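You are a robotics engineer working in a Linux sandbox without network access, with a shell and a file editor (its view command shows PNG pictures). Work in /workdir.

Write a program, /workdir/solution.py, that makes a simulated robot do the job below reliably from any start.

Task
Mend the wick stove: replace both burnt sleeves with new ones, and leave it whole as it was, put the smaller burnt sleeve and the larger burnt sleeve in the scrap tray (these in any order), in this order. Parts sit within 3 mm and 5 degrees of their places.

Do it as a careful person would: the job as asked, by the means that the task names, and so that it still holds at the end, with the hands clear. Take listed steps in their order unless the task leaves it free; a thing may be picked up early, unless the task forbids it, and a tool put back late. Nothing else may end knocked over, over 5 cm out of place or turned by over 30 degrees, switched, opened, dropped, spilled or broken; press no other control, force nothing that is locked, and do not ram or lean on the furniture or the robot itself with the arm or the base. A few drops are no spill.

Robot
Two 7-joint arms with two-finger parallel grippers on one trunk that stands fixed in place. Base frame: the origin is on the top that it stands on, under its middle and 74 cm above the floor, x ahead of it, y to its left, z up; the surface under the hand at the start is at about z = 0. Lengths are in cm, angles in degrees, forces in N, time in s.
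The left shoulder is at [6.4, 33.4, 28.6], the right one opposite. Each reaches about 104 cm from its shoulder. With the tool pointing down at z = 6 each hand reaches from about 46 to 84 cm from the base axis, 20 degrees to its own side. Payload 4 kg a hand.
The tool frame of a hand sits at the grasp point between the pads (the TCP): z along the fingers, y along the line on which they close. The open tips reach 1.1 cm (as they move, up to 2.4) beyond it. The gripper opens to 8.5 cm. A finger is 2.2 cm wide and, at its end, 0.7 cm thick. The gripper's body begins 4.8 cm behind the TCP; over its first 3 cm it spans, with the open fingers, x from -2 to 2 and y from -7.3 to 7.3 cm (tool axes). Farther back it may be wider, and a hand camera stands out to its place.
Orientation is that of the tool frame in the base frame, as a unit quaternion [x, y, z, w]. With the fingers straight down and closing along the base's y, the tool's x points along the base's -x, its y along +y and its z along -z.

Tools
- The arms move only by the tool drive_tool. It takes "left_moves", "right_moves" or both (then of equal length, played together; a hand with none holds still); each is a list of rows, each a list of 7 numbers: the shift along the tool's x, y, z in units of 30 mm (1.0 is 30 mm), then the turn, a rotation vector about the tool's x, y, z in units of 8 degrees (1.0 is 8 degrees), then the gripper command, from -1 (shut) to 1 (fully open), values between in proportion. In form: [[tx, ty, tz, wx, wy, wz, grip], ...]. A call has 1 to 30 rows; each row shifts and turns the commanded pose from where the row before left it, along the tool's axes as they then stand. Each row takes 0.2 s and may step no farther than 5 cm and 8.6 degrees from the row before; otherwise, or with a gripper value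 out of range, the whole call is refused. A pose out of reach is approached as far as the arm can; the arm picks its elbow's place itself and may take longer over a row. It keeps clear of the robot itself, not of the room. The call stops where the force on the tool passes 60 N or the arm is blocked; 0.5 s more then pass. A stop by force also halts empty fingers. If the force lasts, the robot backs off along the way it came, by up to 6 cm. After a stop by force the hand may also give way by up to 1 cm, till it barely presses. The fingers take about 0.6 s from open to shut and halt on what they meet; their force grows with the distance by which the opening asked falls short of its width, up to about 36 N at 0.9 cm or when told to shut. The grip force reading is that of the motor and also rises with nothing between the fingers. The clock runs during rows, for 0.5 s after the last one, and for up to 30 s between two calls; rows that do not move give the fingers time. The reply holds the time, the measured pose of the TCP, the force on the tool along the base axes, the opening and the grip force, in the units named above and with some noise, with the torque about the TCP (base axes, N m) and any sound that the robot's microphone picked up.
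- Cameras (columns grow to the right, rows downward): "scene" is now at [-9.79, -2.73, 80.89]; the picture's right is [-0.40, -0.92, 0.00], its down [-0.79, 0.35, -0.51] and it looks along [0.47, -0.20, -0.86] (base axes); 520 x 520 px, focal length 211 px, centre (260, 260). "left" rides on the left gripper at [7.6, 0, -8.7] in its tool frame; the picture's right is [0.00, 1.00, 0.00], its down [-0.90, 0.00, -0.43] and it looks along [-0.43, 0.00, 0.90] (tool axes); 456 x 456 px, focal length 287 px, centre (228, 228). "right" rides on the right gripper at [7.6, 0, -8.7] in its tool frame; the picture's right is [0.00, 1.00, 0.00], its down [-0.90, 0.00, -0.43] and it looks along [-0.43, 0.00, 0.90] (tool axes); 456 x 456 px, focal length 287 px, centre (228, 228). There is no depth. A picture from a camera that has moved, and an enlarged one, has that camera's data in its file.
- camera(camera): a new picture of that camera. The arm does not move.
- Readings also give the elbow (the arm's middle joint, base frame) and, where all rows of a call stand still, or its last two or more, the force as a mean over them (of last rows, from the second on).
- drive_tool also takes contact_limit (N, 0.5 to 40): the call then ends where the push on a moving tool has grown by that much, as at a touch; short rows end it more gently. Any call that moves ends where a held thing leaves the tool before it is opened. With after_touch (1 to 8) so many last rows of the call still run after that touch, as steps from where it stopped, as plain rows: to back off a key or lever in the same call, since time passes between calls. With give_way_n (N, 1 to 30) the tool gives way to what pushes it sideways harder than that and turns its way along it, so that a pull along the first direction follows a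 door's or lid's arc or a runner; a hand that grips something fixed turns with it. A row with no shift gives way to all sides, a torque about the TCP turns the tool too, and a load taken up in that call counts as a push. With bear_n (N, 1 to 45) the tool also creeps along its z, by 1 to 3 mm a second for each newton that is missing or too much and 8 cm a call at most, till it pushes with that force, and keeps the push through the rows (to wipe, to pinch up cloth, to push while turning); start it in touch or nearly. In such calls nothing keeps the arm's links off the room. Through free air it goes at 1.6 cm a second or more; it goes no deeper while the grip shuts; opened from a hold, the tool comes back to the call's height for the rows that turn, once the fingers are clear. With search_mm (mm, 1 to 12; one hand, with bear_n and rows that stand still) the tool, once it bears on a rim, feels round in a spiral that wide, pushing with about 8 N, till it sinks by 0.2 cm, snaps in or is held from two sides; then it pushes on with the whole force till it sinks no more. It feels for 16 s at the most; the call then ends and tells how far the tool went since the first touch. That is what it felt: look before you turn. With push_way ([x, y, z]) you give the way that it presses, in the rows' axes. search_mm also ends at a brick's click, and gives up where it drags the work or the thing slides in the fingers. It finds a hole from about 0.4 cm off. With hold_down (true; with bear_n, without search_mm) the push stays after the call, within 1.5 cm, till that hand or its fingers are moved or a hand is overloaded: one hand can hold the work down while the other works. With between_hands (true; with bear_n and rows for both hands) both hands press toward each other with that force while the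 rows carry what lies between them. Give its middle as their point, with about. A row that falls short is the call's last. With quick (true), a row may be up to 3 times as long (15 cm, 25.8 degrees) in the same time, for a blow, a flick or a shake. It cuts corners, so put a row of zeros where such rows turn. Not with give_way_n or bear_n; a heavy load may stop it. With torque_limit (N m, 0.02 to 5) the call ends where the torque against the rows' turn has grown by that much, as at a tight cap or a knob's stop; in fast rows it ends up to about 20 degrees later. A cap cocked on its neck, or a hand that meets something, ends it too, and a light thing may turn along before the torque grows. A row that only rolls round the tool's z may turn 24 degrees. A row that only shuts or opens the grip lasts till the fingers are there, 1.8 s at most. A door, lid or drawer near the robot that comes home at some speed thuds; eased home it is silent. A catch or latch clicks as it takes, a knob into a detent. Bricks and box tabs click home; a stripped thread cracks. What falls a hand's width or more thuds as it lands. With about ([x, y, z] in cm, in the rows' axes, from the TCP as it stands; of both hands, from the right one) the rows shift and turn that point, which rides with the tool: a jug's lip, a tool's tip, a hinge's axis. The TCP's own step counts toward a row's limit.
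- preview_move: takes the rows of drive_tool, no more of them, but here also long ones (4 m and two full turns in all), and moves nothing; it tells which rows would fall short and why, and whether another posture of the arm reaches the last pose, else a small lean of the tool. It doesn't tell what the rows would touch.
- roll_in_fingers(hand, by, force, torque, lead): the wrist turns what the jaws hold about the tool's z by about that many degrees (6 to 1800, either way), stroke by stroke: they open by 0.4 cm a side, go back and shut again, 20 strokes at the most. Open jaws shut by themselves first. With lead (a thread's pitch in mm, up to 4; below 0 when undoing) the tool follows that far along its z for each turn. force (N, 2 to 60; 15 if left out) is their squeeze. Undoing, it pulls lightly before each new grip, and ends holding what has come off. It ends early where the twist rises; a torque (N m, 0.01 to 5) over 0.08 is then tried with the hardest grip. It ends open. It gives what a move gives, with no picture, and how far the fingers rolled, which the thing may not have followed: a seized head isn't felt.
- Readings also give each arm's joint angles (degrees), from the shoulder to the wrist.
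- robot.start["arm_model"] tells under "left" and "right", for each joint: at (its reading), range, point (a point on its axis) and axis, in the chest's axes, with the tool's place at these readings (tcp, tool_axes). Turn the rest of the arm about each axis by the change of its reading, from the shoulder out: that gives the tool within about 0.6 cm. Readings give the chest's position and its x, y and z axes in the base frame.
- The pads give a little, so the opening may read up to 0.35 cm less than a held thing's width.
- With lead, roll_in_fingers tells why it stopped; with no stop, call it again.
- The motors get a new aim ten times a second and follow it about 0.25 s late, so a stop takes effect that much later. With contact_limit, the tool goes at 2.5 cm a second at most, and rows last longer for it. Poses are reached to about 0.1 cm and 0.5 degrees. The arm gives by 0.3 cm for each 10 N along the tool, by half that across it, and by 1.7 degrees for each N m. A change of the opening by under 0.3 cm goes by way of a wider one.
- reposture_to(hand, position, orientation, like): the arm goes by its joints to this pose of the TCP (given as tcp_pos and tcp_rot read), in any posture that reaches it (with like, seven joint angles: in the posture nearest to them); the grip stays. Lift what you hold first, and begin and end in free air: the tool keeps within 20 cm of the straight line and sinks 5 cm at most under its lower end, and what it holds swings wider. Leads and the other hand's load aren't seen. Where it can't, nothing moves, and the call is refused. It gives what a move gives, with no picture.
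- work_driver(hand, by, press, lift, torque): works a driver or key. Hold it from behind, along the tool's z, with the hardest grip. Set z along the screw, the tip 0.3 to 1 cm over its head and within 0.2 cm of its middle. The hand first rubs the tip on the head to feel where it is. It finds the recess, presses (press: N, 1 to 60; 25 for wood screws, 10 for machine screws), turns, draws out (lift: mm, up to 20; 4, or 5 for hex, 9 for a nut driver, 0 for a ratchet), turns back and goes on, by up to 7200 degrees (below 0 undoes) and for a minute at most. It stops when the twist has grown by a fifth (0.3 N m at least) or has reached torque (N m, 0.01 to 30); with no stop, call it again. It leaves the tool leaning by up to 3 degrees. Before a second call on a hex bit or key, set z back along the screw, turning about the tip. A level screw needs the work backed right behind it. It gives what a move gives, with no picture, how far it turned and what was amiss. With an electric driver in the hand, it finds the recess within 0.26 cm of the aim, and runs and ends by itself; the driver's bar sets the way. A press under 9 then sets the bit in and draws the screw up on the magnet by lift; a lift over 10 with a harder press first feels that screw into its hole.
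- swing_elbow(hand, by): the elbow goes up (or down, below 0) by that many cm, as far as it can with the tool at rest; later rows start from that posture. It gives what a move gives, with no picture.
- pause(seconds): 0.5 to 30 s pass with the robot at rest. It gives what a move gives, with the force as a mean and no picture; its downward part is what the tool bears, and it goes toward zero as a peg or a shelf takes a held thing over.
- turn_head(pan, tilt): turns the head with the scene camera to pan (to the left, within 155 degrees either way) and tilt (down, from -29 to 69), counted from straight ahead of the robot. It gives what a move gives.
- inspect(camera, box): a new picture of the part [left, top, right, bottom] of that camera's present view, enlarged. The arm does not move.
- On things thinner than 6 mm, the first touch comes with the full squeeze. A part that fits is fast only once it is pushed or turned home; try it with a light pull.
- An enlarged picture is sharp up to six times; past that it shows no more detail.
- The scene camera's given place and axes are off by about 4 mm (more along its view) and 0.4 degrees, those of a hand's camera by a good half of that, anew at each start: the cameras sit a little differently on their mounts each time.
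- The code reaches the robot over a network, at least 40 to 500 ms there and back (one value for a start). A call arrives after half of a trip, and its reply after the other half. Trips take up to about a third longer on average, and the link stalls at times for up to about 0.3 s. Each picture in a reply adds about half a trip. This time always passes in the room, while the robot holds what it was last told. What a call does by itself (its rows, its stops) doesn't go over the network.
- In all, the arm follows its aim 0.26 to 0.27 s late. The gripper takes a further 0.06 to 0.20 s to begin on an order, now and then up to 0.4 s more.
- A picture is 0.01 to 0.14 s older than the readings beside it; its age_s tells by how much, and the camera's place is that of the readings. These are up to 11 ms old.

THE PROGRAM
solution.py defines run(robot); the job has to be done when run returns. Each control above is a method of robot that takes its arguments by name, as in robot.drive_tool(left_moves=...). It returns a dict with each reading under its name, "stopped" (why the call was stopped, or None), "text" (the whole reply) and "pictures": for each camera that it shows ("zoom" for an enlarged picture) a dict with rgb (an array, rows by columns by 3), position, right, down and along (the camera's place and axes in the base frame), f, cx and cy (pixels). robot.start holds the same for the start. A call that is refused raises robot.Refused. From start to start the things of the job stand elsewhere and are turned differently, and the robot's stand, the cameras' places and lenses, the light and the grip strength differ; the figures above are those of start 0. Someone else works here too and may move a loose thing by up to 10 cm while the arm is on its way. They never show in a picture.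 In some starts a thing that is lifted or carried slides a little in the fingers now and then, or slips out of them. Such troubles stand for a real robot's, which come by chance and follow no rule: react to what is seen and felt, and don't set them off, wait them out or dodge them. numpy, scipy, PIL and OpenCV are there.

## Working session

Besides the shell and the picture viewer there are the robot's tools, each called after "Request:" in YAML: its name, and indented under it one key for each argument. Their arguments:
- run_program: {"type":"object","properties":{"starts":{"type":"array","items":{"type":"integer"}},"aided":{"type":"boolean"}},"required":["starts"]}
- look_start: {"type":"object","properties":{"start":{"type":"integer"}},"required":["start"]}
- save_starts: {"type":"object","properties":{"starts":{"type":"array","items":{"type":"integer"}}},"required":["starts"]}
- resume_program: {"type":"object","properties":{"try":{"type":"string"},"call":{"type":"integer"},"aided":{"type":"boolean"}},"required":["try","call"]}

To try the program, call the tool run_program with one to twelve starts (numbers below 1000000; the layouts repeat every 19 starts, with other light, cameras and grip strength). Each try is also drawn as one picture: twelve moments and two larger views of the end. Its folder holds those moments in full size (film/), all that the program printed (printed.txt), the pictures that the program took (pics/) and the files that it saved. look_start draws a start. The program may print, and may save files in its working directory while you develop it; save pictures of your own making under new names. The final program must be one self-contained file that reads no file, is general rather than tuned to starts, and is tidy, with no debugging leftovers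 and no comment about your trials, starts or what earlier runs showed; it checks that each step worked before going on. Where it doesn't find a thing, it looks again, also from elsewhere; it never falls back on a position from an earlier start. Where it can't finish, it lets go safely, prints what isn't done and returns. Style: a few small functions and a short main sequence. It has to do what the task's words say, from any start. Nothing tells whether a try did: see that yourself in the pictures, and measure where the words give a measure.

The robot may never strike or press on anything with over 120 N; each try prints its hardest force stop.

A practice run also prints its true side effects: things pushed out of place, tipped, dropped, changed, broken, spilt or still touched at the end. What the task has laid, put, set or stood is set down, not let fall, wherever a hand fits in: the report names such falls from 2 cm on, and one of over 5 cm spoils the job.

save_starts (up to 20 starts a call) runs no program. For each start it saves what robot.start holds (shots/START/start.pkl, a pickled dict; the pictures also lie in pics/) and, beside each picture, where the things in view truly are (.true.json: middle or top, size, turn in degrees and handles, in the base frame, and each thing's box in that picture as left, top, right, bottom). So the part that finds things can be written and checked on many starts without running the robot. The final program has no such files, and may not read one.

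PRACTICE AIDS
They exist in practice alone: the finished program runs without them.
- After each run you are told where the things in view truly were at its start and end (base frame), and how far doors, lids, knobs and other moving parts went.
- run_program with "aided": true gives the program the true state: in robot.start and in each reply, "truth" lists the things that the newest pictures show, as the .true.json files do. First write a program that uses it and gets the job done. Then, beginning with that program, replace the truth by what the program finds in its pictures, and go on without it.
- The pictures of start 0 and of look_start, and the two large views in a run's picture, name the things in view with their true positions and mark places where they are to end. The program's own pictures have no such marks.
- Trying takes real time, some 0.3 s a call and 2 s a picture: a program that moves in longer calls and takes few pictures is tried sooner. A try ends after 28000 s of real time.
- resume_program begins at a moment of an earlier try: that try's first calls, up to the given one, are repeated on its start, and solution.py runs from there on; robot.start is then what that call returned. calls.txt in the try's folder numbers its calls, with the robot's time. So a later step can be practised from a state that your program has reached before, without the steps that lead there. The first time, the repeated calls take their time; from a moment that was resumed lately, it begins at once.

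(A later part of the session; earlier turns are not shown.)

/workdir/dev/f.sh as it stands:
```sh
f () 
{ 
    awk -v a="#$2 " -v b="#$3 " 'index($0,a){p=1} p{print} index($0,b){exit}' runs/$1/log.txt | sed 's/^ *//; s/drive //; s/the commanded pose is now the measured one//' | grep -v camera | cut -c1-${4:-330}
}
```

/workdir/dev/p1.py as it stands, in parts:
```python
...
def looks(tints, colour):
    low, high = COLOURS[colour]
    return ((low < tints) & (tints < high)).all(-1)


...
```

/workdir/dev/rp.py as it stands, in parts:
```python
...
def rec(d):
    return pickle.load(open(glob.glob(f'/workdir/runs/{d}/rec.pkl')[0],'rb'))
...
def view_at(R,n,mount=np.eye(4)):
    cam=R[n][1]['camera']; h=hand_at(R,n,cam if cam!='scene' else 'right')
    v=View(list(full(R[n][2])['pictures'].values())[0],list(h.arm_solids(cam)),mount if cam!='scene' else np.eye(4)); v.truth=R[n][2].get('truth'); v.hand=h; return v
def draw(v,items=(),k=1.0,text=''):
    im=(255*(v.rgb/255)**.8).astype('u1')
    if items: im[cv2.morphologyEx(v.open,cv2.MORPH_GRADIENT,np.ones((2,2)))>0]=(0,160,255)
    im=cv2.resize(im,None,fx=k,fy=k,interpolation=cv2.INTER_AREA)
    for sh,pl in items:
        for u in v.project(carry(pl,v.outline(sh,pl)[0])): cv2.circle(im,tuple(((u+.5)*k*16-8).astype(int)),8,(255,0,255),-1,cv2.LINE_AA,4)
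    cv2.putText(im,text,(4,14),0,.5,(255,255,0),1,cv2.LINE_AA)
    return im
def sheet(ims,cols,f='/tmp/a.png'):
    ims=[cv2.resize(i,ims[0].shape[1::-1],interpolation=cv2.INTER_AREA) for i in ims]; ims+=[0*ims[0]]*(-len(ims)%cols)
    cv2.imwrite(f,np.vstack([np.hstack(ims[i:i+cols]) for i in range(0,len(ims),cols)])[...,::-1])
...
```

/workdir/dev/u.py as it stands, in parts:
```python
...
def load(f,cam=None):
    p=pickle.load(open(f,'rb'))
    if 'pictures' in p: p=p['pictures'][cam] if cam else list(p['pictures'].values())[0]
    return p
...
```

```bash
cd /workdir && cat dev/rp.py dev/ed.py dev/ti.py && python3 - <<'E'
import pickle
r=pickle.load(open('runs/014_start1/rec.pkl','rb'))
m=r[0][2]['arm_model']['right']
for k,v in m.items(): print(k,v)
E
```

```text
"""tools on a recorded run"""
import sys,glob,time,pickle,os,re; sys.path.insert(0,'/workdir/dev')
for f in ('p1','p2','p3'): exec(open(f'/workdir/dev/{f}.py').read())
def rec(d):
    return pickle.load(open(glob.glob(f'/workdir/runs/{d}/rec.pkl')[0],'rb'))
def full(o):
    o=dict(o); o['pictures']={c:{**p,'rgb':cv2.imdecode(p['rgb'],1)} for c,p in o['pictures'].items()}; return o
def mount_of(d):
    m=re.findall(r'mount <(.*)>',open(glob.glob(f'/workdir/runs/{d}/log.txt')[0]).read())
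    return pose(*map(float,m[-1].replace('|',' ').split())) if m else np.eye(4)
def hand_at(R,n,side):
    class R0: start=R[0][2]
    h=Hand(R0,side); h.reading=[r[2] for r in R[:n+1] if 'clock' in r[2]][-1]; return h
def view_at(R,n,mount=np.eye(4)):
    cam=R[n][1]['camera']; h=hand_at(R,n,cam if cam!='scene' else 'right')
    v=View(list(full(R[n][2])['pictures'].values())[0],list(h.arm_solids(cam)),mount if cam!='scene' else np.eye(4)); v.truth=R[n][2].get('truth'); v.hand=h; return v
def draw(v,items=(),k=1.0,text=''):
    im=(255*(v.rgb/255)**.8).astype('u1')
    if items: im[cv2.morphologyEx(v.open,cv2.MORPH_GRADIENT,np.ones((2,2)))>0]=(0,160,255)
    im=cv2.resize(im,None,fx=k,fy=k,interpolation=cv2.INTER_AREA)
    for sh,pl in items:
        for u in v.project(carry(pl,v.outline(sh,pl)[0])): cv2.circle(im,tuple(((u+.5)*k*16-8).astype(int)),8,(255,0,255),-1,cv2.LINE_AA,4)
    cv2.putText(im,text,(4,14),0,.5,(255,255,0),1,cv2.LINE_AA)
    return im
def sheet(ims,cols,f='/tmp/a.png'):
    ims=[cv2.resize(i,ims[0].shape[1::-1],interpolation=cv2.INTER_AREA) for i in ims]; ims+=[0*ims[0]]*(-len(ims)%cols)
    cv2.imwrite(f,np.vstack([np.hstack(ims[i:i+cols]) for i in range(0,len(ims),cols)])[...,::-1])
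def P(p): return '<%.2f %.2f %.2f|%.1f %.1f %.1f>'%(*p[:3,3],*Rotation.from_matrix(p[:3,:3]).as_euler('ZYX',degrees=True))
if __name__=='__main__':
    ims=[]
    for a in sys.argv[1:]:
        if not a.isdigit(): R=rec(a); d=a; continue
        n=[i for i in range(int(a),len(R)) if R[i][0] in('camera','inspect')][0]
        ims.append(draw(view_at(R,n),k=.8,text=f'{d} #{n}'))
    sheet(ims,min(4,len(ims)))
"""edit helpers: replace a top-level function / method / text"""
import re
def sub(f,old,new):
    p=f'/workdir/dev/{f}.py'; s=open(p).read(); assert s.count(old)==1,(s.count(old),old); open(p,'w').write(s.replace(old,new))
def fn(f,name,new):
    p=f'/workdir/dev/{f}.py'; L=open(p).read().split('\n')
    i=[k for k,l in enumerate(L) if re.match(r'\s*def %s\('%name,l)]; assert len(i)==1,(name,i); i=i[0]
    ind=len(L[i])-len(L[i].lstrip()); j=i+1
    while j<len(L) and (not L[j].strip() or len(L[j])-len(L[j].lstrip())>ind): j+=1
    if new.strip():
        while not L[j-1].strip(): j-=1
    L[i:j]=new.strip('\n').split('\n') if new.strip() else []
    open(p,'w').write('\n'.join(L))
"""offline check of identify on recorded searches: ti.py 'glob' [call]"""
import sys; sys.path.insert(0,'/workdir/dev')
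from rp import *
import rp
from multiprocessing import Pool
def cases(pat):
    for dd in sorted(glob.glob('/workdir/runs/'+pat)):
        if not os.path.exists(dd+'/rec.pkl'): continue
        n=0; seen=set(); fresh=True
        for l in open(dd+'/log.txt'):
            m=re.match(r'\s*#(\d+) ',l)
            if m: n=int(m[1])
            if '< draw_back' in l: fresh=True
            m=re.search(r'> search  (.*)',l)
            if m and fresh and n>22: fresh=False; yield os.path.basename(dd),n,m[1].strip()
def truth_of(R,n,th):
    for r in R[n::-1]+R[n:]:
        for t in r[2].get('truth') or []:
            if 'centre' in t and t['name'] in th.name and ('sleeve' not in th.name or abs(min(t['size'])-2*th.shape.radius)<.3): return t
def bench_at(d,n,name):
    R=rec(d); M=mount_of(d); b=Bench(); cams=[i for i in range(len(R)) if R[i][0]=='camera']
    t=truth_of(R,14,b.spreader); b.stove.place=pose(*t['centre'][:2],0,t['turn']+30 if 'turn' in t else -15)
    t=truth_of(R,n,b.tray); b.tray.place=pose(*t['centre'][:2],0,t.get('turn',t.get('yaw',0)))
    th=[p for p in b.parts if p.name==name][0]
    for i in [i for i in cams if i<21]: b.note(view_at(R,i,M))
    for p in b.parts:
        t=truth_of(R,n+8,p)
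        if t and p is not th: p.place=levelled(p.shape,pose(*(np.array(t['centre'])-p.shape.height/2*UP-(p.shape is SUPPORT)*np.array([.7,.7,0])),-15))
    b.table|=distance_to(b.taken())<=2
    b.core=footprint(np.array([t.middle for t in b.standing()]+[[6,33,0],[6,-33,0]]))
    idx=[i for i in cams if i>n][:3]; vs=[view_at(R,i,M) for i in idx]; b.hand=vs[-1].hand
    b.doubt(b.hand.pose[:,3],38); [b.note(v) for v in vs]
    return b,th,vs,truth_of(R,idx[-1],th)
def one(c):
    d,n,name=c; b,th,vs,t=bench_at(*c); log=[]
    def r(*a):
        o=recognise(*a); log.append('%.2f/%.0f'%(o[0],norm(replace(th,place=o[1]).middle-t['centre'])) if o[0] else '-'); return o
    rp.recognise=r; t0=time.time(); ok=identify(b,th,vs)
    return '%s #%d %s true tilt %d %s -> %s  [%s] %.0fs'%(d,n,name,t['tilt'],np.round(t['centre']),'tilt %.0f err %.1f'%(tilt(th.place),norm(th.middle-t['centre'])) if ok else 'NONE',' '.join(log),time.time()-t0)
if __name__=='__main__':
    cv2.setNumThreads(1)
    for s in Pool(2).imap(one,[c for c in cases(sys.argv[1]) if len(sys.argv)<3 or sys.argv[2] in c[2]]): print(s)
at [-37.33, -3.61, -12.6, 83.33, -0.8, 100.19, -155.39]
range [[-175.0, 175.0], [-126.0, 126.0], [-175.0, 175.0], [2.0, 145.0], [-175.0, 175.0], [-117.0, 117.0], [-175.0, 175.0]]
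point [[6.0, -33.0, -12.83], [5.67, -33.43, 0.0], [4.24, -33.13, 21.0], [3.45, -31.75, 41.99], [22.37, -39.71, 45.67], [31.86, -44.04, 47.54], [31.86, -44.02, 30.79]]
axis [[0.0, 0.0, 1.0], [0.6063, 0.7952, 0.0], [0.05, -0.0381, -0.998], [0.4186, 0.9081, -0.0137], [-0.8949, 0.4098, -0.1769], [0.4164, 0.9092, 0.0], [0.0, 0.0, 1.0]]
slides [False, False, False, False, False, False, False]
tcp [31.86, -44.02, 16.59]
tool_axes [[-1.0, 0.0, 0.0], [0.0, 1.0, 0.0], [0.0, 0.0, -1.0]]
```

```bash
cd /workdir && . dev/f.sh && f 014_start0 86 112 200; echo -----; f 014_start12 172 192 200
```

```text
#86 t 259.4 <32.80 -24.39 20.99|3.2 0.2 0.1> F 0 -1 0 gap 8.49 J 58 4 43 123 -3 54 -9 
< spot 0.05 <32.84 -24.43 -0.00|3.2 0.0 0.0> 0.84 err [-0.06  0.27 -0.  ] tilt 0
> pick  flame spreader
> travel  <24.24 -13.68 12.99|17.3 0.0 180.0>
#88 t 263.1 <24.16 -13.65 12.87|17.4 -0.2 -0.0> F 0 0 1 gap 8.49 J 75 13 34 134 -12 35 -15 
< spot 0.32 <23.46 -13.97 2.34|-141.2 33.6 -163.4> 0.69 err [-0.14 -0.02 -0.13] tilt 144
> travel  <25.19 -12.92 8.01|15.9 13.2 174.9>
#90 swing t 264.4 <24.17 -13.65 12.88|17.4 -0.2 -0.0> F 0 0 -1 gap 8.49 J 75 13 34 134 -12 35 -15  !! right hand out of reach, approached as far as the arm can: row 1
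#91 t 268.6 <25.42 -13.19 8.03|16.0 13.4 -5.4> F 0 0 -1 gap 7.78 J 67 31 31 123 -21 47 -4 
< spot 0.08 <23.45 -14.00 2.42|-141.5 32.1 -164.6> 0.49 err [-0.19 -0.05 -0.08] tilt 144
#93 t 270.2 <25.43 -12.97 8.08|16.3 15.1 -4.6> F 1 0 0 gap 7.78 J 65 32 30 122 -22 49 -2 
#94 t 273.7 <24.18 -13.67 2.87|16.3 15.1 -4.7> F 0 0 0 gap 7.78 J 62 38 25 126 -27 38 2 3.5 TOUCH
#95 t 274.7 <24.17 -13.71 2.86|16.3 15.1 -4.7> F 0 2 3 gap 7.78 J 62 38 25 126 -27 38 2 3.5
#96 t 275.7 <24.19 -13.75 2.83|16.3 15.0 -4.8> F -1 2 5 gap 7.84 J 62 38 25 126 -27 38 2 
#97 t 276.8 <24.19 -13.75 2.82|16.3 15.0 -4.8> F 0 2 6 gap 7.84 J 62 38 25 126 -27 38 2 
#98 t 278.2 <24.08 -13.85 2.65|16.4 15.1 -4.8> F -1 1 0 gap 5.74 J 61 38 25 126 -28 38 2 
#100 t 280.1 <24.07 -13.81 4.10|16.4 15.1 -4.8> F 0 -2 -1 gap 5.74 J 62 36 26 126 -26 40 1 10
< check_hold None flame spreader <-0.42 -0.01 -0.31|-176.8 63.2 -176.0> 0.55 err [0.1  0.03 0.12] tilt 144
> set_aside  flame spreader
> travel  <65.76 -48.94 4.30|-12.6 -82.0 179.4>
#102 t 289.9 <46.39 -39.38 9.15|-2.3 5.7 -1.7> F 0 1 -2 gap 5.74 J 17 37 37 106 -24 50 29 
#103 t 292.8 <65.85 -48.89 9.11|-13.0 0.2 0.3> F 1 0 0 gap 5.74 J 1 56 36 64 -32 69 21 
#104 swing t 294.2 <65.89 -48.92 9.16|-13.0 0.2 0.3> F 0 0 -1 gap 5.74 J -6 54 20 63 -18 66 13  !! right hand out of reach, approached as far as the arm can: row 1
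#105 t 298.9 <65.71 -48.91 4.36|-11.3 -81.9 -2.1> F 0 0 -1 gap 5.74 J -33 80 -19 121 12 -97 23 
< check_hold None flame spreader <-0.32 0.06 -0.19|-177.0 62.9 -176.7> 0.56 err [-0.28  0.12  0.22] tilt 48
#107 t 301.7 <65.83 -49.08 4.22|-14.3 -82.6 0.9> F 0 0 0 gap 5.74 J -33 80 -19 120 13 -97 23 
> lower  <66.00 -49.00 1.04|-15.0 34.8 0.0> 1.00
#108 t 302.8 <65.88 -49.11 4.16|-13.9 -82.3 0.6> F 0 0 0 gap 5.74 J -33 80 -19 120 13 -97 23 3.5 TOUCH
#109 t 303.8 <65.87 -49.13 4.16|-15.9 -82.3 2.2> F 0 -1 0 gap 5.74 J -33 80 -19 120 12 -97 22 3.5 TOUCH
MISHAP the flame spreader does not come to rest where it should
> draw_back 
#110 t 304.8 <65.93 -49.01 4.17|-16.0 -82.4 2.4> F 0 0 0 gap 5.74 J -33 80 -19 120 12 -97 22 
#111 t 306.6 <65.90 -49.00 6.17|-16.0 -82.4 2.4> F 0 0 -1 gap 5.74 J -33 77 -20 122 11 -96 23 10
> take_stock  None
> set_aside  flame spreader
> travel  <66.84 -49.02 4.20|-15.9 -82.0 -177.7>
#112 t 309.6 <66.75 -48.99 4.21|-16.7 -82.0 3.1> F 0 -1 -1 gap 5.74 J -32 79 -19 119 12 -95 22 
-----
< spot 0.22 <38.19 -6.14 2.87|-9.7 -0.1 -179.2> 0.89 err [-0.1   0.08  0.12] tilt 180
> travel  <34.38 -4.44 7.05|154.6 39.9 179.0>
#173 t 401.4 <34.21 -4.53 12.03|155.3 -0.2 0.0> F 1 0 -1 gap 7.85 J 45 27 0 111 0 43 111 
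#174 t 405.2 <34.26 -4.59 6.98|154.7 40.1 -1.0> F 1 0 0 gap 7.85 J 96 44 30 121 41 30 45 
< sightings [[0.63 <38.29 -6.13 2.57|-9.8 -3.6 179.0>] [0.62 <38.27 -6.11 1.05|-9.8 -1.4 -0.6>]] flame spreader tint [0.29 0.95] err [ 0.07  0.04 -0.17] tilt 180
< spot 0.21 <38.34 -6.17 2.72|-9.7 0.2 -179.7> 0.62 err [ 0.04  0.04 -0.03] tilt 180
#176 t 406.7 <34.64 -4.50 6.85|155.0 40.1 -0.4> F 0 0 0 gap 7.85 J 95 44 30 120 41 31 46 
#177 t 407.8 <34.51 -4.47 6.86|155.1 39.6 -0.4> F 0 0 0 gap 7.85 J 94 44 29 120 41 31 46 
#178 t 410.8 <37.77 -5.82 2.67|154.9 39.5 -0.4> F 0 0 2 gap 7.85 J 91 51 32 121 44 21 43 3.5
#179 t 412.8 <37.76 -5.80 2.69|154.9 40.0 -0.6> F 0 0 0 gap 5.76 J 92 52 33 121 45 21 43 
#181 t 414.9 <37.80 -5.83 4.15|154.9 40.0 -0.6> F 0 0 0 gap 5.76 J 91 49 32 121 45 23 44 10
< check_hold None flame spreader <-0.24 -0.10 -0.65|-176.0 71.2 -175.3> 0.59 err [-0.63  0.44 -0.15] tilt 179
> set_aside  flame spreader
> travel  <66.51 -44.62 3.89|-26.6 -82.0 178.2>
#183 t 425.1 <52.88 -35.80 25.07|30.1 12.8 -0.1> F 0 1 -1 gap 5.76 J 28 39 52 75 -20 88 51 
#184 t 428.8 <66.36 -44.63 8.98|-28.4 -0.1 -0.2> F 1 -1 0 gap 5.76 J 12 61 55 66 -48 75 10 
#185 swing t 431.2 <66.37 -44.61 8.99|-28.2 -0.1 -0.2> F 0 1 -1 gap 5.76 J -7 53 8 64 -7 64 -13  !! right hand out of reach, approached as far as the arm can: row 1
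#186 t 438.2 <66.75 -44.65 11.53|-25.9 -82.0 -2.6> F 0 0 -2 gap 5.76 J 49 89 62 125 -25 -50 -66 
#187 t 439.6 <66.61 -44.64 4.00|-28.0 -81.4 -0.7> F 0 0 4 gap 5.76 J 50 99 58 119 -34 -48 -67 
< check_hold None flame spreader <-0.96 0.06 -1.12|-176.7 67.7 -176.5> 0.57 err [ 0.19  0.01 -0.05] tilt 58
#189 t 442.4 <66.07 -44.53 4.62|-28.1 -85.2 -0.5> F 1 0 2 gap 5.76 J 52 102 58 118 -41 -48 -66 
< check_hold None flame spreader <-0.94 0.05 -1.02|-176.5 67.6 -176.4> 0.56 err [ 0.06  0.06 -0.  ] tilt 55
> lower  <67.00 -45.00 0.76|-30.0 26.7 0.0> 1.00
#191 t 445.0 <66.10 -44.52 4.58|-28.2 -85.0 -0.2> F 0 0 3 gap 5.76 J 51 102 58 118 -40 -49 -66 3.5 TOUCH
#192 t 446.1 <66.06 -44.58 4.64|-31.4 -85.3 2.4> F -1 -1 1 gap 5.76 J 52 102 57 118 -41 -48 -66 3.5 TOUCH
```

```bash
cd /workdir && python3 dev/rp.py 014_start0 88 94 98 101 014_start12 173 179 182 185
```

```text
(no output)
```

View /tmp/a.png

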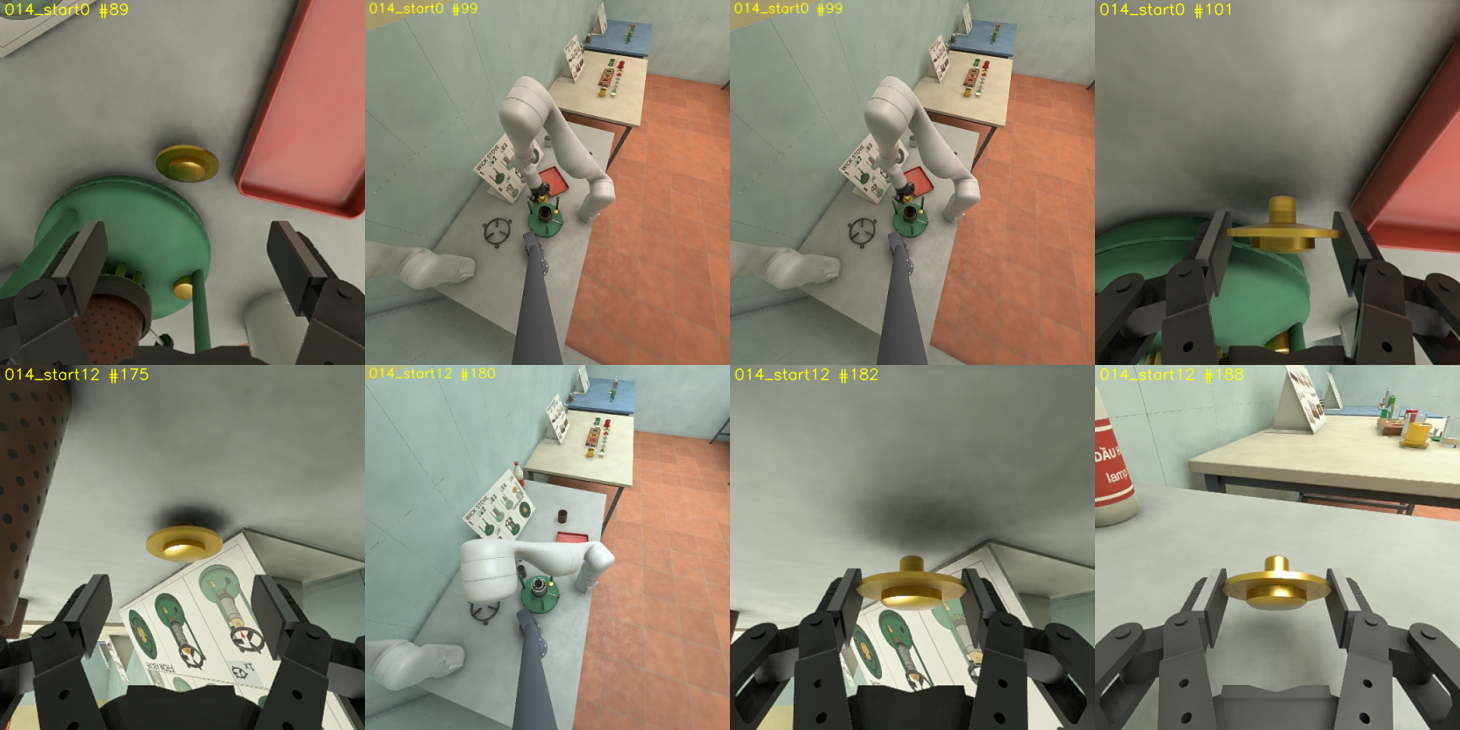

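```bash
cd /workdir && grep -h "recognise \[0\.\|< search\|MISHAP\|< spot" runs/014_start1/log.txt | sed 's/^ *//' | tail -n 42 | cut -c1-150; grep -n "^ *#12[0-9] \|^ *#13[0-2] " runs/014_start1/log.txt | cut -c1-100 | grep camera
```

```text
MISHAP the arm was stopped on its way
< recognise [0.41 <15.96 -22.81 0.00|0.0 0.0 0.0>] smaller new sleeve err [-5.74 -4.01  2.2 ] tilt 90
< recognise [0.41 <12.40 -8.95 8.50|105.1 0.0 0.0>] smaller new sleeve err [-9.3   9.85 10.7 ] tilt 90
< recognise [0.47 <18.42 -21.16 1.23|47.2 86.6 12.3>] smaller new sleeve err [ 0.17  0.04 -0.53] tilt 90
< recognise [0.46 <17.77 -20.34 2.87|62.9 87.4 28.7>] smaller new sleeve err [-0.45  0.82  1.04] tilt 90
< recognise [0.47 <23.27 -15.33 4.82|141.9 88.9 -76.2>] smaller new sleeve err [-1.74  0.88  2.84] tilt 90
< recognise [0.49 <16.62 -21.23 2.66|28.2 88.1 -5.7>] smaller new sleeve err [-1.6  -0.08  0.8 ] tilt 90
< recognise [0.42 <15.90 -20.78 7.58|74.8 89.7 30.4>] smaller new sleeve err [-2.8   0.96  5.6 ] tilt 90
< recognise [0.42 <15.88 -20.79 7.64|-69.7 89.1 -113.9>] smaller new sleeve err [-2.81  0.94  5.61] tilt 90
< recognise [0.52 <28.12 5.50 0.51|105.4 44.8 1.4>] smaller new sleeve err [ 5.73 27.18  1.49] tilt 90
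< recognise [0.42 <1.06 -7.56 6.60|63.6 89.8 0.7>] smaller new sleeve err [-18.73  14.98   4.61] tilt 90
< recognise [0.35 <3.64 -13.10 9.76|68.4 89.8 2.0>] smaller new sleeve err [-16.38   9.55   7.78] tilt 90
MISHAP the arm was stopped on its way
< recognise [0.41 <15.95 -22.85 0.00|0.0 0.0 0.0>] smaller new sleeve err [-5.75 -4.05  2.2 ] tilt 90
< recognise [0.40 <13.45 -9.90 8.50|105.1 0.0 0.0>] smaller new sleeve err [-8.25  8.9  10.7 ] tilt 90
< recognise [0.51 <22.57 -21.92 1.41|160.9 89.6 -10.6>] smaller new sleeve err [-3.29 -2.5  -0.56] tilt 90
< recognise [0.48 <5.92 -20.21 5.16|-18.8 88.3 -9.8>] smaller new sleeve err [-11.64  -2.07   3.28] tilt 90
< recognise [0.42 <23.65 -14.84 4.84|44.1 85.4 -177.9>] smaller new sleeve err [-1.16  1.16  2.5 ] tilt 90
< recognise [0.52 <17.45 -20.69 2.74|35.6 87.6 1.6>] smaller new sleeve err [-0.77  0.46  0.92] tilt 90
< recognise [0.61 <24.70 -15.93 2.81|-151.6 86.6 -3.6>] smaller new sleeve err [-0.56  0.65  1.06] tilt 90
< recognise [0.42 <15.48 -20.42 9.42|90.3 89.8 46.0>] smaller new sleeve err [-3.22  1.31  7.43] tilt 90
< search None None
< spot 0.03 <12.00 -10.65 0.00|105.2 0.0 0.0> 0.64 
< spot 0.03 <60.34 -45.30 0.00|-79.8 0.0 0.0> 0.90 err [-0.06  0.2   0.  ] tilt 0
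< spot 1.24 <25.27 -16.65 1.98|172.7 88.8 -39.9> 0.61 err [ 0.03 -0.11  0.05] tilt 90
< spot inf <25.27 -16.65 1.98|172.7 88.8 -39.9> 0.30 err [ 0.03 -0.11  0.05] tilt 90
< spot 0.06 <25.24 -16.64 1.92|157.2 88.1 -55.5> 0.57 err [ 0.01 -0.11 -0.  ] tilt 90
< spot inf <25.24 -16.64 1.92|157.2 88.1 -55.5> 0.29 err [ 0.01 -0.11 -0.  ] tilt 90
< spot 0.07 <25.23 -16.67 1.86|152.0 87.5 -60.6> 0.57 err [-0.01 -0.13 -0.05] tilt 90
< spot inf <25.23 -16.67 1.86|152.0 87.5 -60.6> 0.30 err [-0.01 -0.13 -0.05] tilt 90
MISHAP the smaller new sleeve does not keep still
< recognise [0.50 <35.24 -54.87 0.00|0.0 0.0 0.0>] smaller new sleeve err [ 13.54 -36.07   2.2 ] tilt 90
< recognise [0.50 <33.68 -57.56 1.56|12.2 87.7 -4.9>] smaller new sleeve err [ 15.99 -37.53  -0.27] tilt 90
< recognise [0.52 <0.63 3.74 1.07|-67.3 49.4 5.6>] smaller new sleeve err [-20.23  19.45   1.8 ] tilt 90
< recognise [0.50 <6.16 0.11 11.07|-112.2 89.4 -16.3>] smaller new sleeve err [-15.97  14.73   9.12] tilt 90
< recognise [0.41 <1.64 2.11 1.55|-157.1 89.9 -46.3>] smaller new sleeve err [-21.55  16.99  -0.44] tilt 90
< recognise [0.45 <16.42 -21.18 3.59|30.5 86.7 -5.2>] smaller new sleeve err [-1.87  0.07  1.84] tilt 90
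< recognise [0.40 <16.37 -21.00 4.11|23.4 85.8 -12.6>] smaller new sleeve err [-1.94  0.27  2.41] tilt 90
< recognise [0.48 <26.67 -14.53 3.10|-137.4 84.6 4.7>] smaller new sleeve err [1.67 1.71 1.49] tilt 90
< recognise [0.35 <4.85 -4.41 7.96|-108.9 89.7 5.3>] smaller new sleeve err [-18.57  10.56   5.98] tilt 90
< recognise [0.36 <6.32 -14.26 10.13|59.3 89.9 -6.8>] smaller new sleeve err [-13.68   8.38   8.14] tilt 90
MISHAP the arm was stopped on its way
235:  #125 camera right
238:  #127 camera right
241:  #129 camera right
260: #131 camera right
```

```bash
cd /workdir && python3 dev/rp.py 014_start1 123 126 128 130 205 209 211 014_start18 212
```

```text
(no output)
```

View /tmp/a.png

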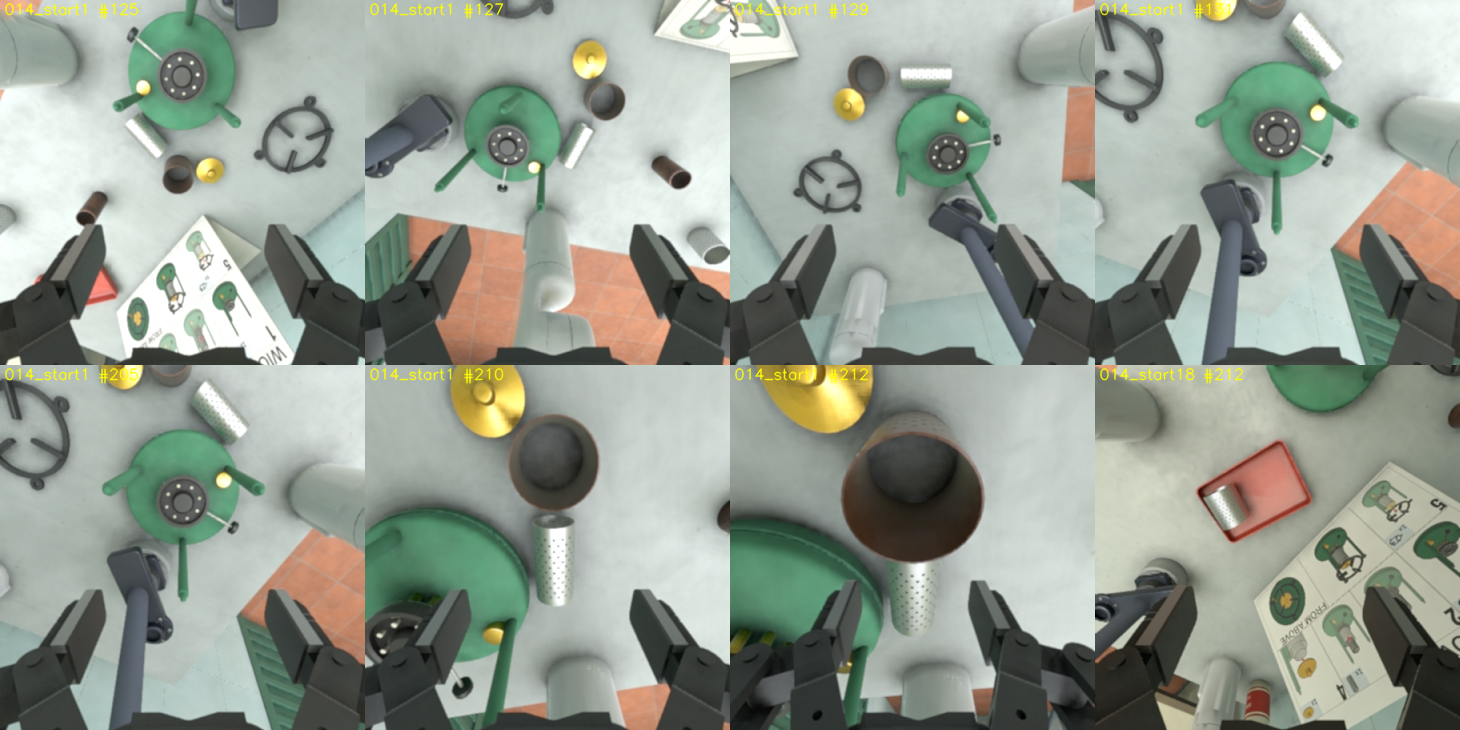

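```bash
cd /workdir && cat > /tmp/d.py <<'E'
import sys; sys.path.insert(0,'/workdir/dev')
from rp import *
def dots(v,s=0.9):
    g=cv2.GaussianBlur(np.log(v.rgb.mean(2)+30),(0,0),s)
    xx,yy,xy=(cv2.Sobel(g,-1,*o)/4 for o in((2,0),(0,2),(1,1)))
    pit=(xx+yy)/2-1.5*np.hypot((xx-yy)/2,xy)
    n=np.median(abs(xx+yy))/2
    pk=(pit==cv2.dilate(pit,None))&(pit>5*n)
    return pk,n
ims=[]
for d,n in (('014_start1',125),('014_start1',127),('014_start1',210),('014_start18',212),('014_start5',17),('014_start0',17),('014_start12',17),('014_start13',17)):
    R=rec(d); n=[i for i in range(n,len(R)) if R[i][0]=='camera'][0]; v=view_at(R,n); pk,nz=dots(v); print(nz)
    im=draw(v); im[pk]=(255,0,0); ims.append(im[:340])
sheet(ims,4)
E
python3 /tmp/d.py
```

```text
0.0013403893
0.0014979839
0.0011317134
0.0016655922
0.0016356707
0.0015085936
0.0017877817
0.0018755794
```

View /tmp/a.png

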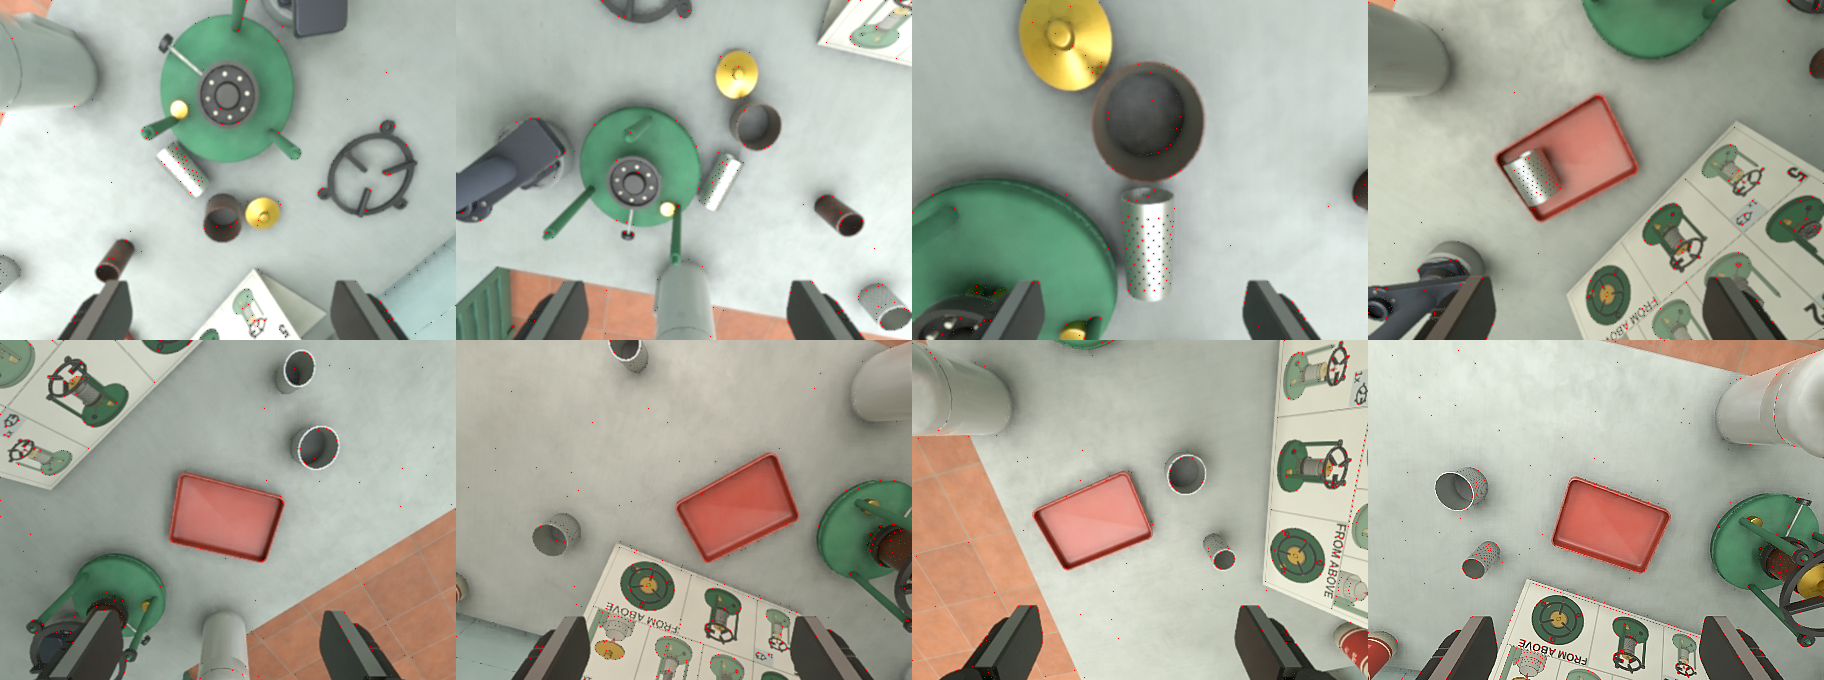

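```bash
cd /workdir && cat > /tmp/d.py <<'E'
import sys; sys.path.insert(0,'/workdir/dev')
from rp import *
def dots(v,s=0.8):
    g=cv2.GaussianBlur(np.log(v.rgb.mean(2)+30),(0,0),s)
    xx,yy,xy=(cv2.Sobel(g,-1,*o)/4 for o in((2,0),(0,2),(1,1)))
    pit=(xx+yy)/2-np.hypot((xx-yy)/2,xy)
    n=np.median(abs(xx+yy))/2
    pk=(pit==cv2.dilate(pit,None))&(pit>3.5*n)&(pit>0.2*cv2.dilate(abs(xx+yy),None))&looks(v.tints,'steel')
    return pk,n
ims=[]
for d,n in (('014_start1',125),('014_start1',127),('014_start1',210),('014_start18',212),('014_start5',17),('014_start0',17),('014_start12',17),('014_start13',17)):
    R=rec(d); n=[i for i in range(n,len(R)) if R[i][0]=='camera'][0]; v=view_at(R,n); pk,nz=dots(v)
    D=cv2.GaussianBlur(pk.astype('f4'),(0,0),7)
    im=draw(v); im[pk]=(255,0,0); im[cv2.morphologyEx((D>0.008).astype('u1'),cv2.MORPH_GRADIENT,np.ones((2,2)))>0]=(0,0,255); ims.append(im[:340])
sheet(ims,4)
E
python3 /tmp/d.py
```

```text
(no output)
```

View /tmp/a.png

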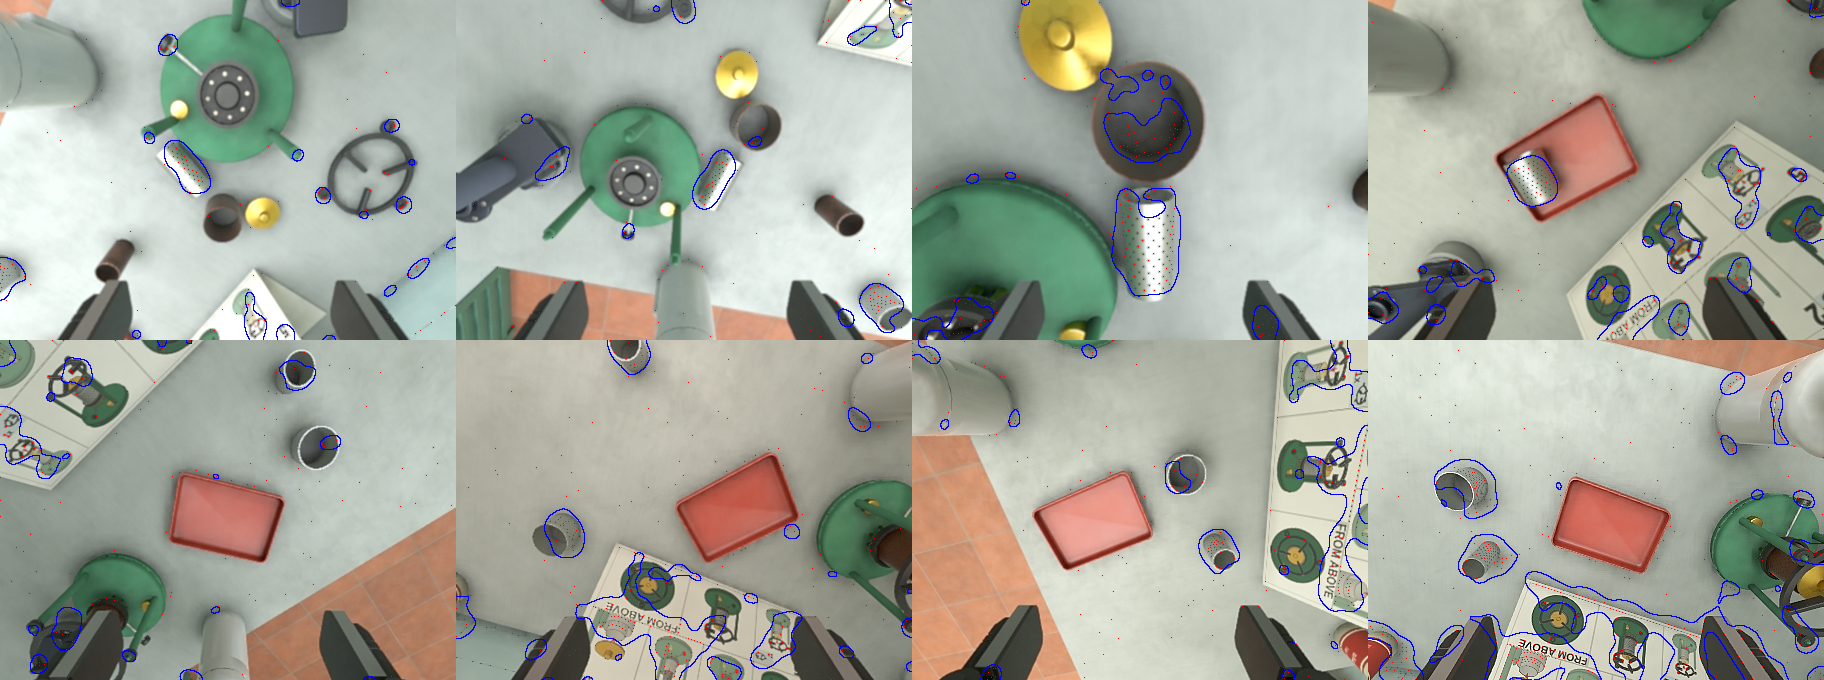

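```bash
cd /workdir && mkdir -p dev/old15 && cp dev/p?.py dev/old15/ && (OMP_NUM_THREADS=1 timeout 570 python3 -u dev/ti.py '01[34]*' > /tmp/ti_base.txt 2>&1; cut -c1-150 /tmp/ti_base.txt | sed 's/_start/_/; s/true tilt//; s/ sleeve//; s/smaller/sm/; s/larger/lg/; s/flame //; s/pan //')
```

```text
013_0 #49 spreader  180 [ 31. -15.   1.] -> tilt 176 err 0.3  [0.95/0 - 0.95/0 - -] 17s
013_0 #98 sm burnt  90 [ 22. -16.   2.] -> tilt 89 err 0.4  [0.46/9 0.39/15 0.76/0] 16s
013_1 #73 lg burnt  0 [ 12. -11.  12.] -> tilt 0 err 0.1  [- 0.80/0] 1s
013_1 #139 sm new  0 [ 33. -20.   4.] -> tilt 0 err 0.2  [0.72/0] 2s
013_1 #185 lg new  0 [ 39. -24.   3.] -> tilt 0 err 0.2  [0.73/0] 3s
013_1 #229 spreader  118 [5. 3. 2.] -> tilt 119 err 0.2  [- - 0.58/0 - 0.36/11] 14s
013_10 #32 support  180 [14.  8.  1.] -> tilt 180 err 1.1  [0.67/1 - 0.67/1 - -] 92s
013_11 #32 support  15 [14.  6.  2.] -> tilt 15 err 1.0  [0.65/2 - 0.67/1] 37s
013_11 #118 sm burnt  90 [ 33. -14.   2.] -> tilt 89 err 0.2  [- - 0.75/0] 17s
013_11 #228 support  0 [24. 25.  1.] -> tilt 0 err 1.1  [0.72/1] 6s
013_4 #59 spreader  0 [ 44. -14.   1.] -> tilt 0 err 0.1  [0.81/0] 1s
013_4 #129 sm new  0 [ 27. -15.   4.] -> tilt 0 err 0.2  [0.68/0 0.40/18 0.68/0 0.42/26 0.43/26] 52s
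013_4 #177 lg new  0 [ 50. -30.   3.] -> tilt 0 err 0.1  [0.72/0] 2s
013_5 #100 sm burnt  90 [ 24. -21.   2.] -> tilt 89 err 0.5  [0.46/24 - 0.68/1 0.32/17 0.35/18] 22s
013_5 #199 spreader  0 [ 27. -13.   1.] -> tilt 0 err 0.2  [0.86/0] 0s
013_5 #228 spreader  65 [ 22. -13.   3.] -> tilt 62 err 0.3  [- - 0.57/0 0.38/3 -] 15s
013_7 #30 support  21 [16.  2.  3.] -> tilt 20 err 1.0  [0.63/2 - 0.64/1] 35s
013_7 #203 sm burnt  0 [ 31. -18.   4.] -> tilt 0 err 0.1  [0.90/0] 1s
013_7 #233 sm burnt  0 [ 31. -18.   4.] -> tilt 0 err 0.1  [0.88/0] 1s
013_9 #31 support  34 [12. -9. 20.] -> NONE  [- - - - -] 98s
013_9 #100 lg burnt  0 [ 12. -11.  12.] -> tilt 0 err 0.1  [- 0.75/0] 1s
013_9 #131 lg burnt  90 [25. -4.  3.] -> tilt 90 err 0.2  [0.41/29 0.45/17 0.69/0 0.32/21 0.41/21] 38s
014_0 #48 spreader  144 [ 24. -14.   1.] -> tilt 142 err 0.2  [0.66/1 - 0.78/0 0.78/0 0.27/12] 24s
014_1 #73 lg burnt  0 [ 30. -14.   3.] -> tilt 0 err 0.1  [0.80/0] 1s
014_1 #123 sm new  90 [ 22. -19.   2.] -> NONE  [- - 0.41/25 0.44/19 0.44/19] 57s
014_10 #31 support  4 [ 13. -10.  18.] -> tilt 4 err 1.0  [- 0.37/3 - - 0.71/1] 118s
014_10 #111 sm burnt  90 [ 33. -30.   2.] -> tilt 89 err 0.2  [- 0.34/32 0.78/0] 21s
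014_12 #90 sm burnt  0 [26. -8.  4.] -> tilt 0 err 0.1  [0.81/0] 1s
014_12 #156 spreader  180 [38. -6.  1.] -> tilt 178 err 0.2  [0.86/0 - 0.86/0 - -] 20s
014_13 #31 support  64 [17. -0.  6.] -> tilt 64 err 1.0  [- - 0.55/1 - -] 99s
014_13 #83 spreader  0 [ 7. 13.  1.] -> tilt 0 err 0.2  [0.91/0] 1s
014_13 #129 sm burnt  90 [3. 6. 2.] -> tilt 90 err 0.1  [0.36/48 0.40/20 0.70/0 - 0.28/19] 27s
014_13 #268 sm burnt  0 [ 56. -46.   4.] -> tilt 0 err 0.1  [0.91/0] 1s
014_15 #45 support  0 [16.  9.  1.] -> tilt 0 err 1.0  [0.66/1] 12s
014_15 #90 lg burnt  0 [ 12. -11.  12.] -> tilt 0 err 0.1  [- 0.79/0] 2s
014_15 #118 lg burnt  0 [ 12. -10.  12.] -> tilt 0 err 0.0  [- 0.79/0] 1s
014_15 #247 spreader  0 [27. -5.  1.] -> tilt 0 err 0.1  [0.85/0] 1s
014_18 #52 spreader  144 [64. 52.  1.] -> tilt 35 err 1.0  [0.67/0 - 0.68/1 - -] 18s
014_18 #83 spreader  0 [76. 59.  1.] -> tilt 0 err 0.2  [0.88/0] 0s
014_18 #131 sm burnt  90 [33. 60.  2.] -> tilt 88 err 0.3  [- - 0.79/0] 9s
014_18 #210 lg new  0 [10.  2.  3.] -> NONE  [- - 0.38/58 0.38/56 0.38/56] 41s
014_5 #93 sm burnt  90 [ 20. -24.   2.] -> tilt 89 err 0.1  [- - 0.81/0] 16s
014_5 #226 lg new  0 [ 45. -42.   3.] -> NONE  [0.45/26 - 0.47/17 0.50/50 0.49/50] 28s
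```

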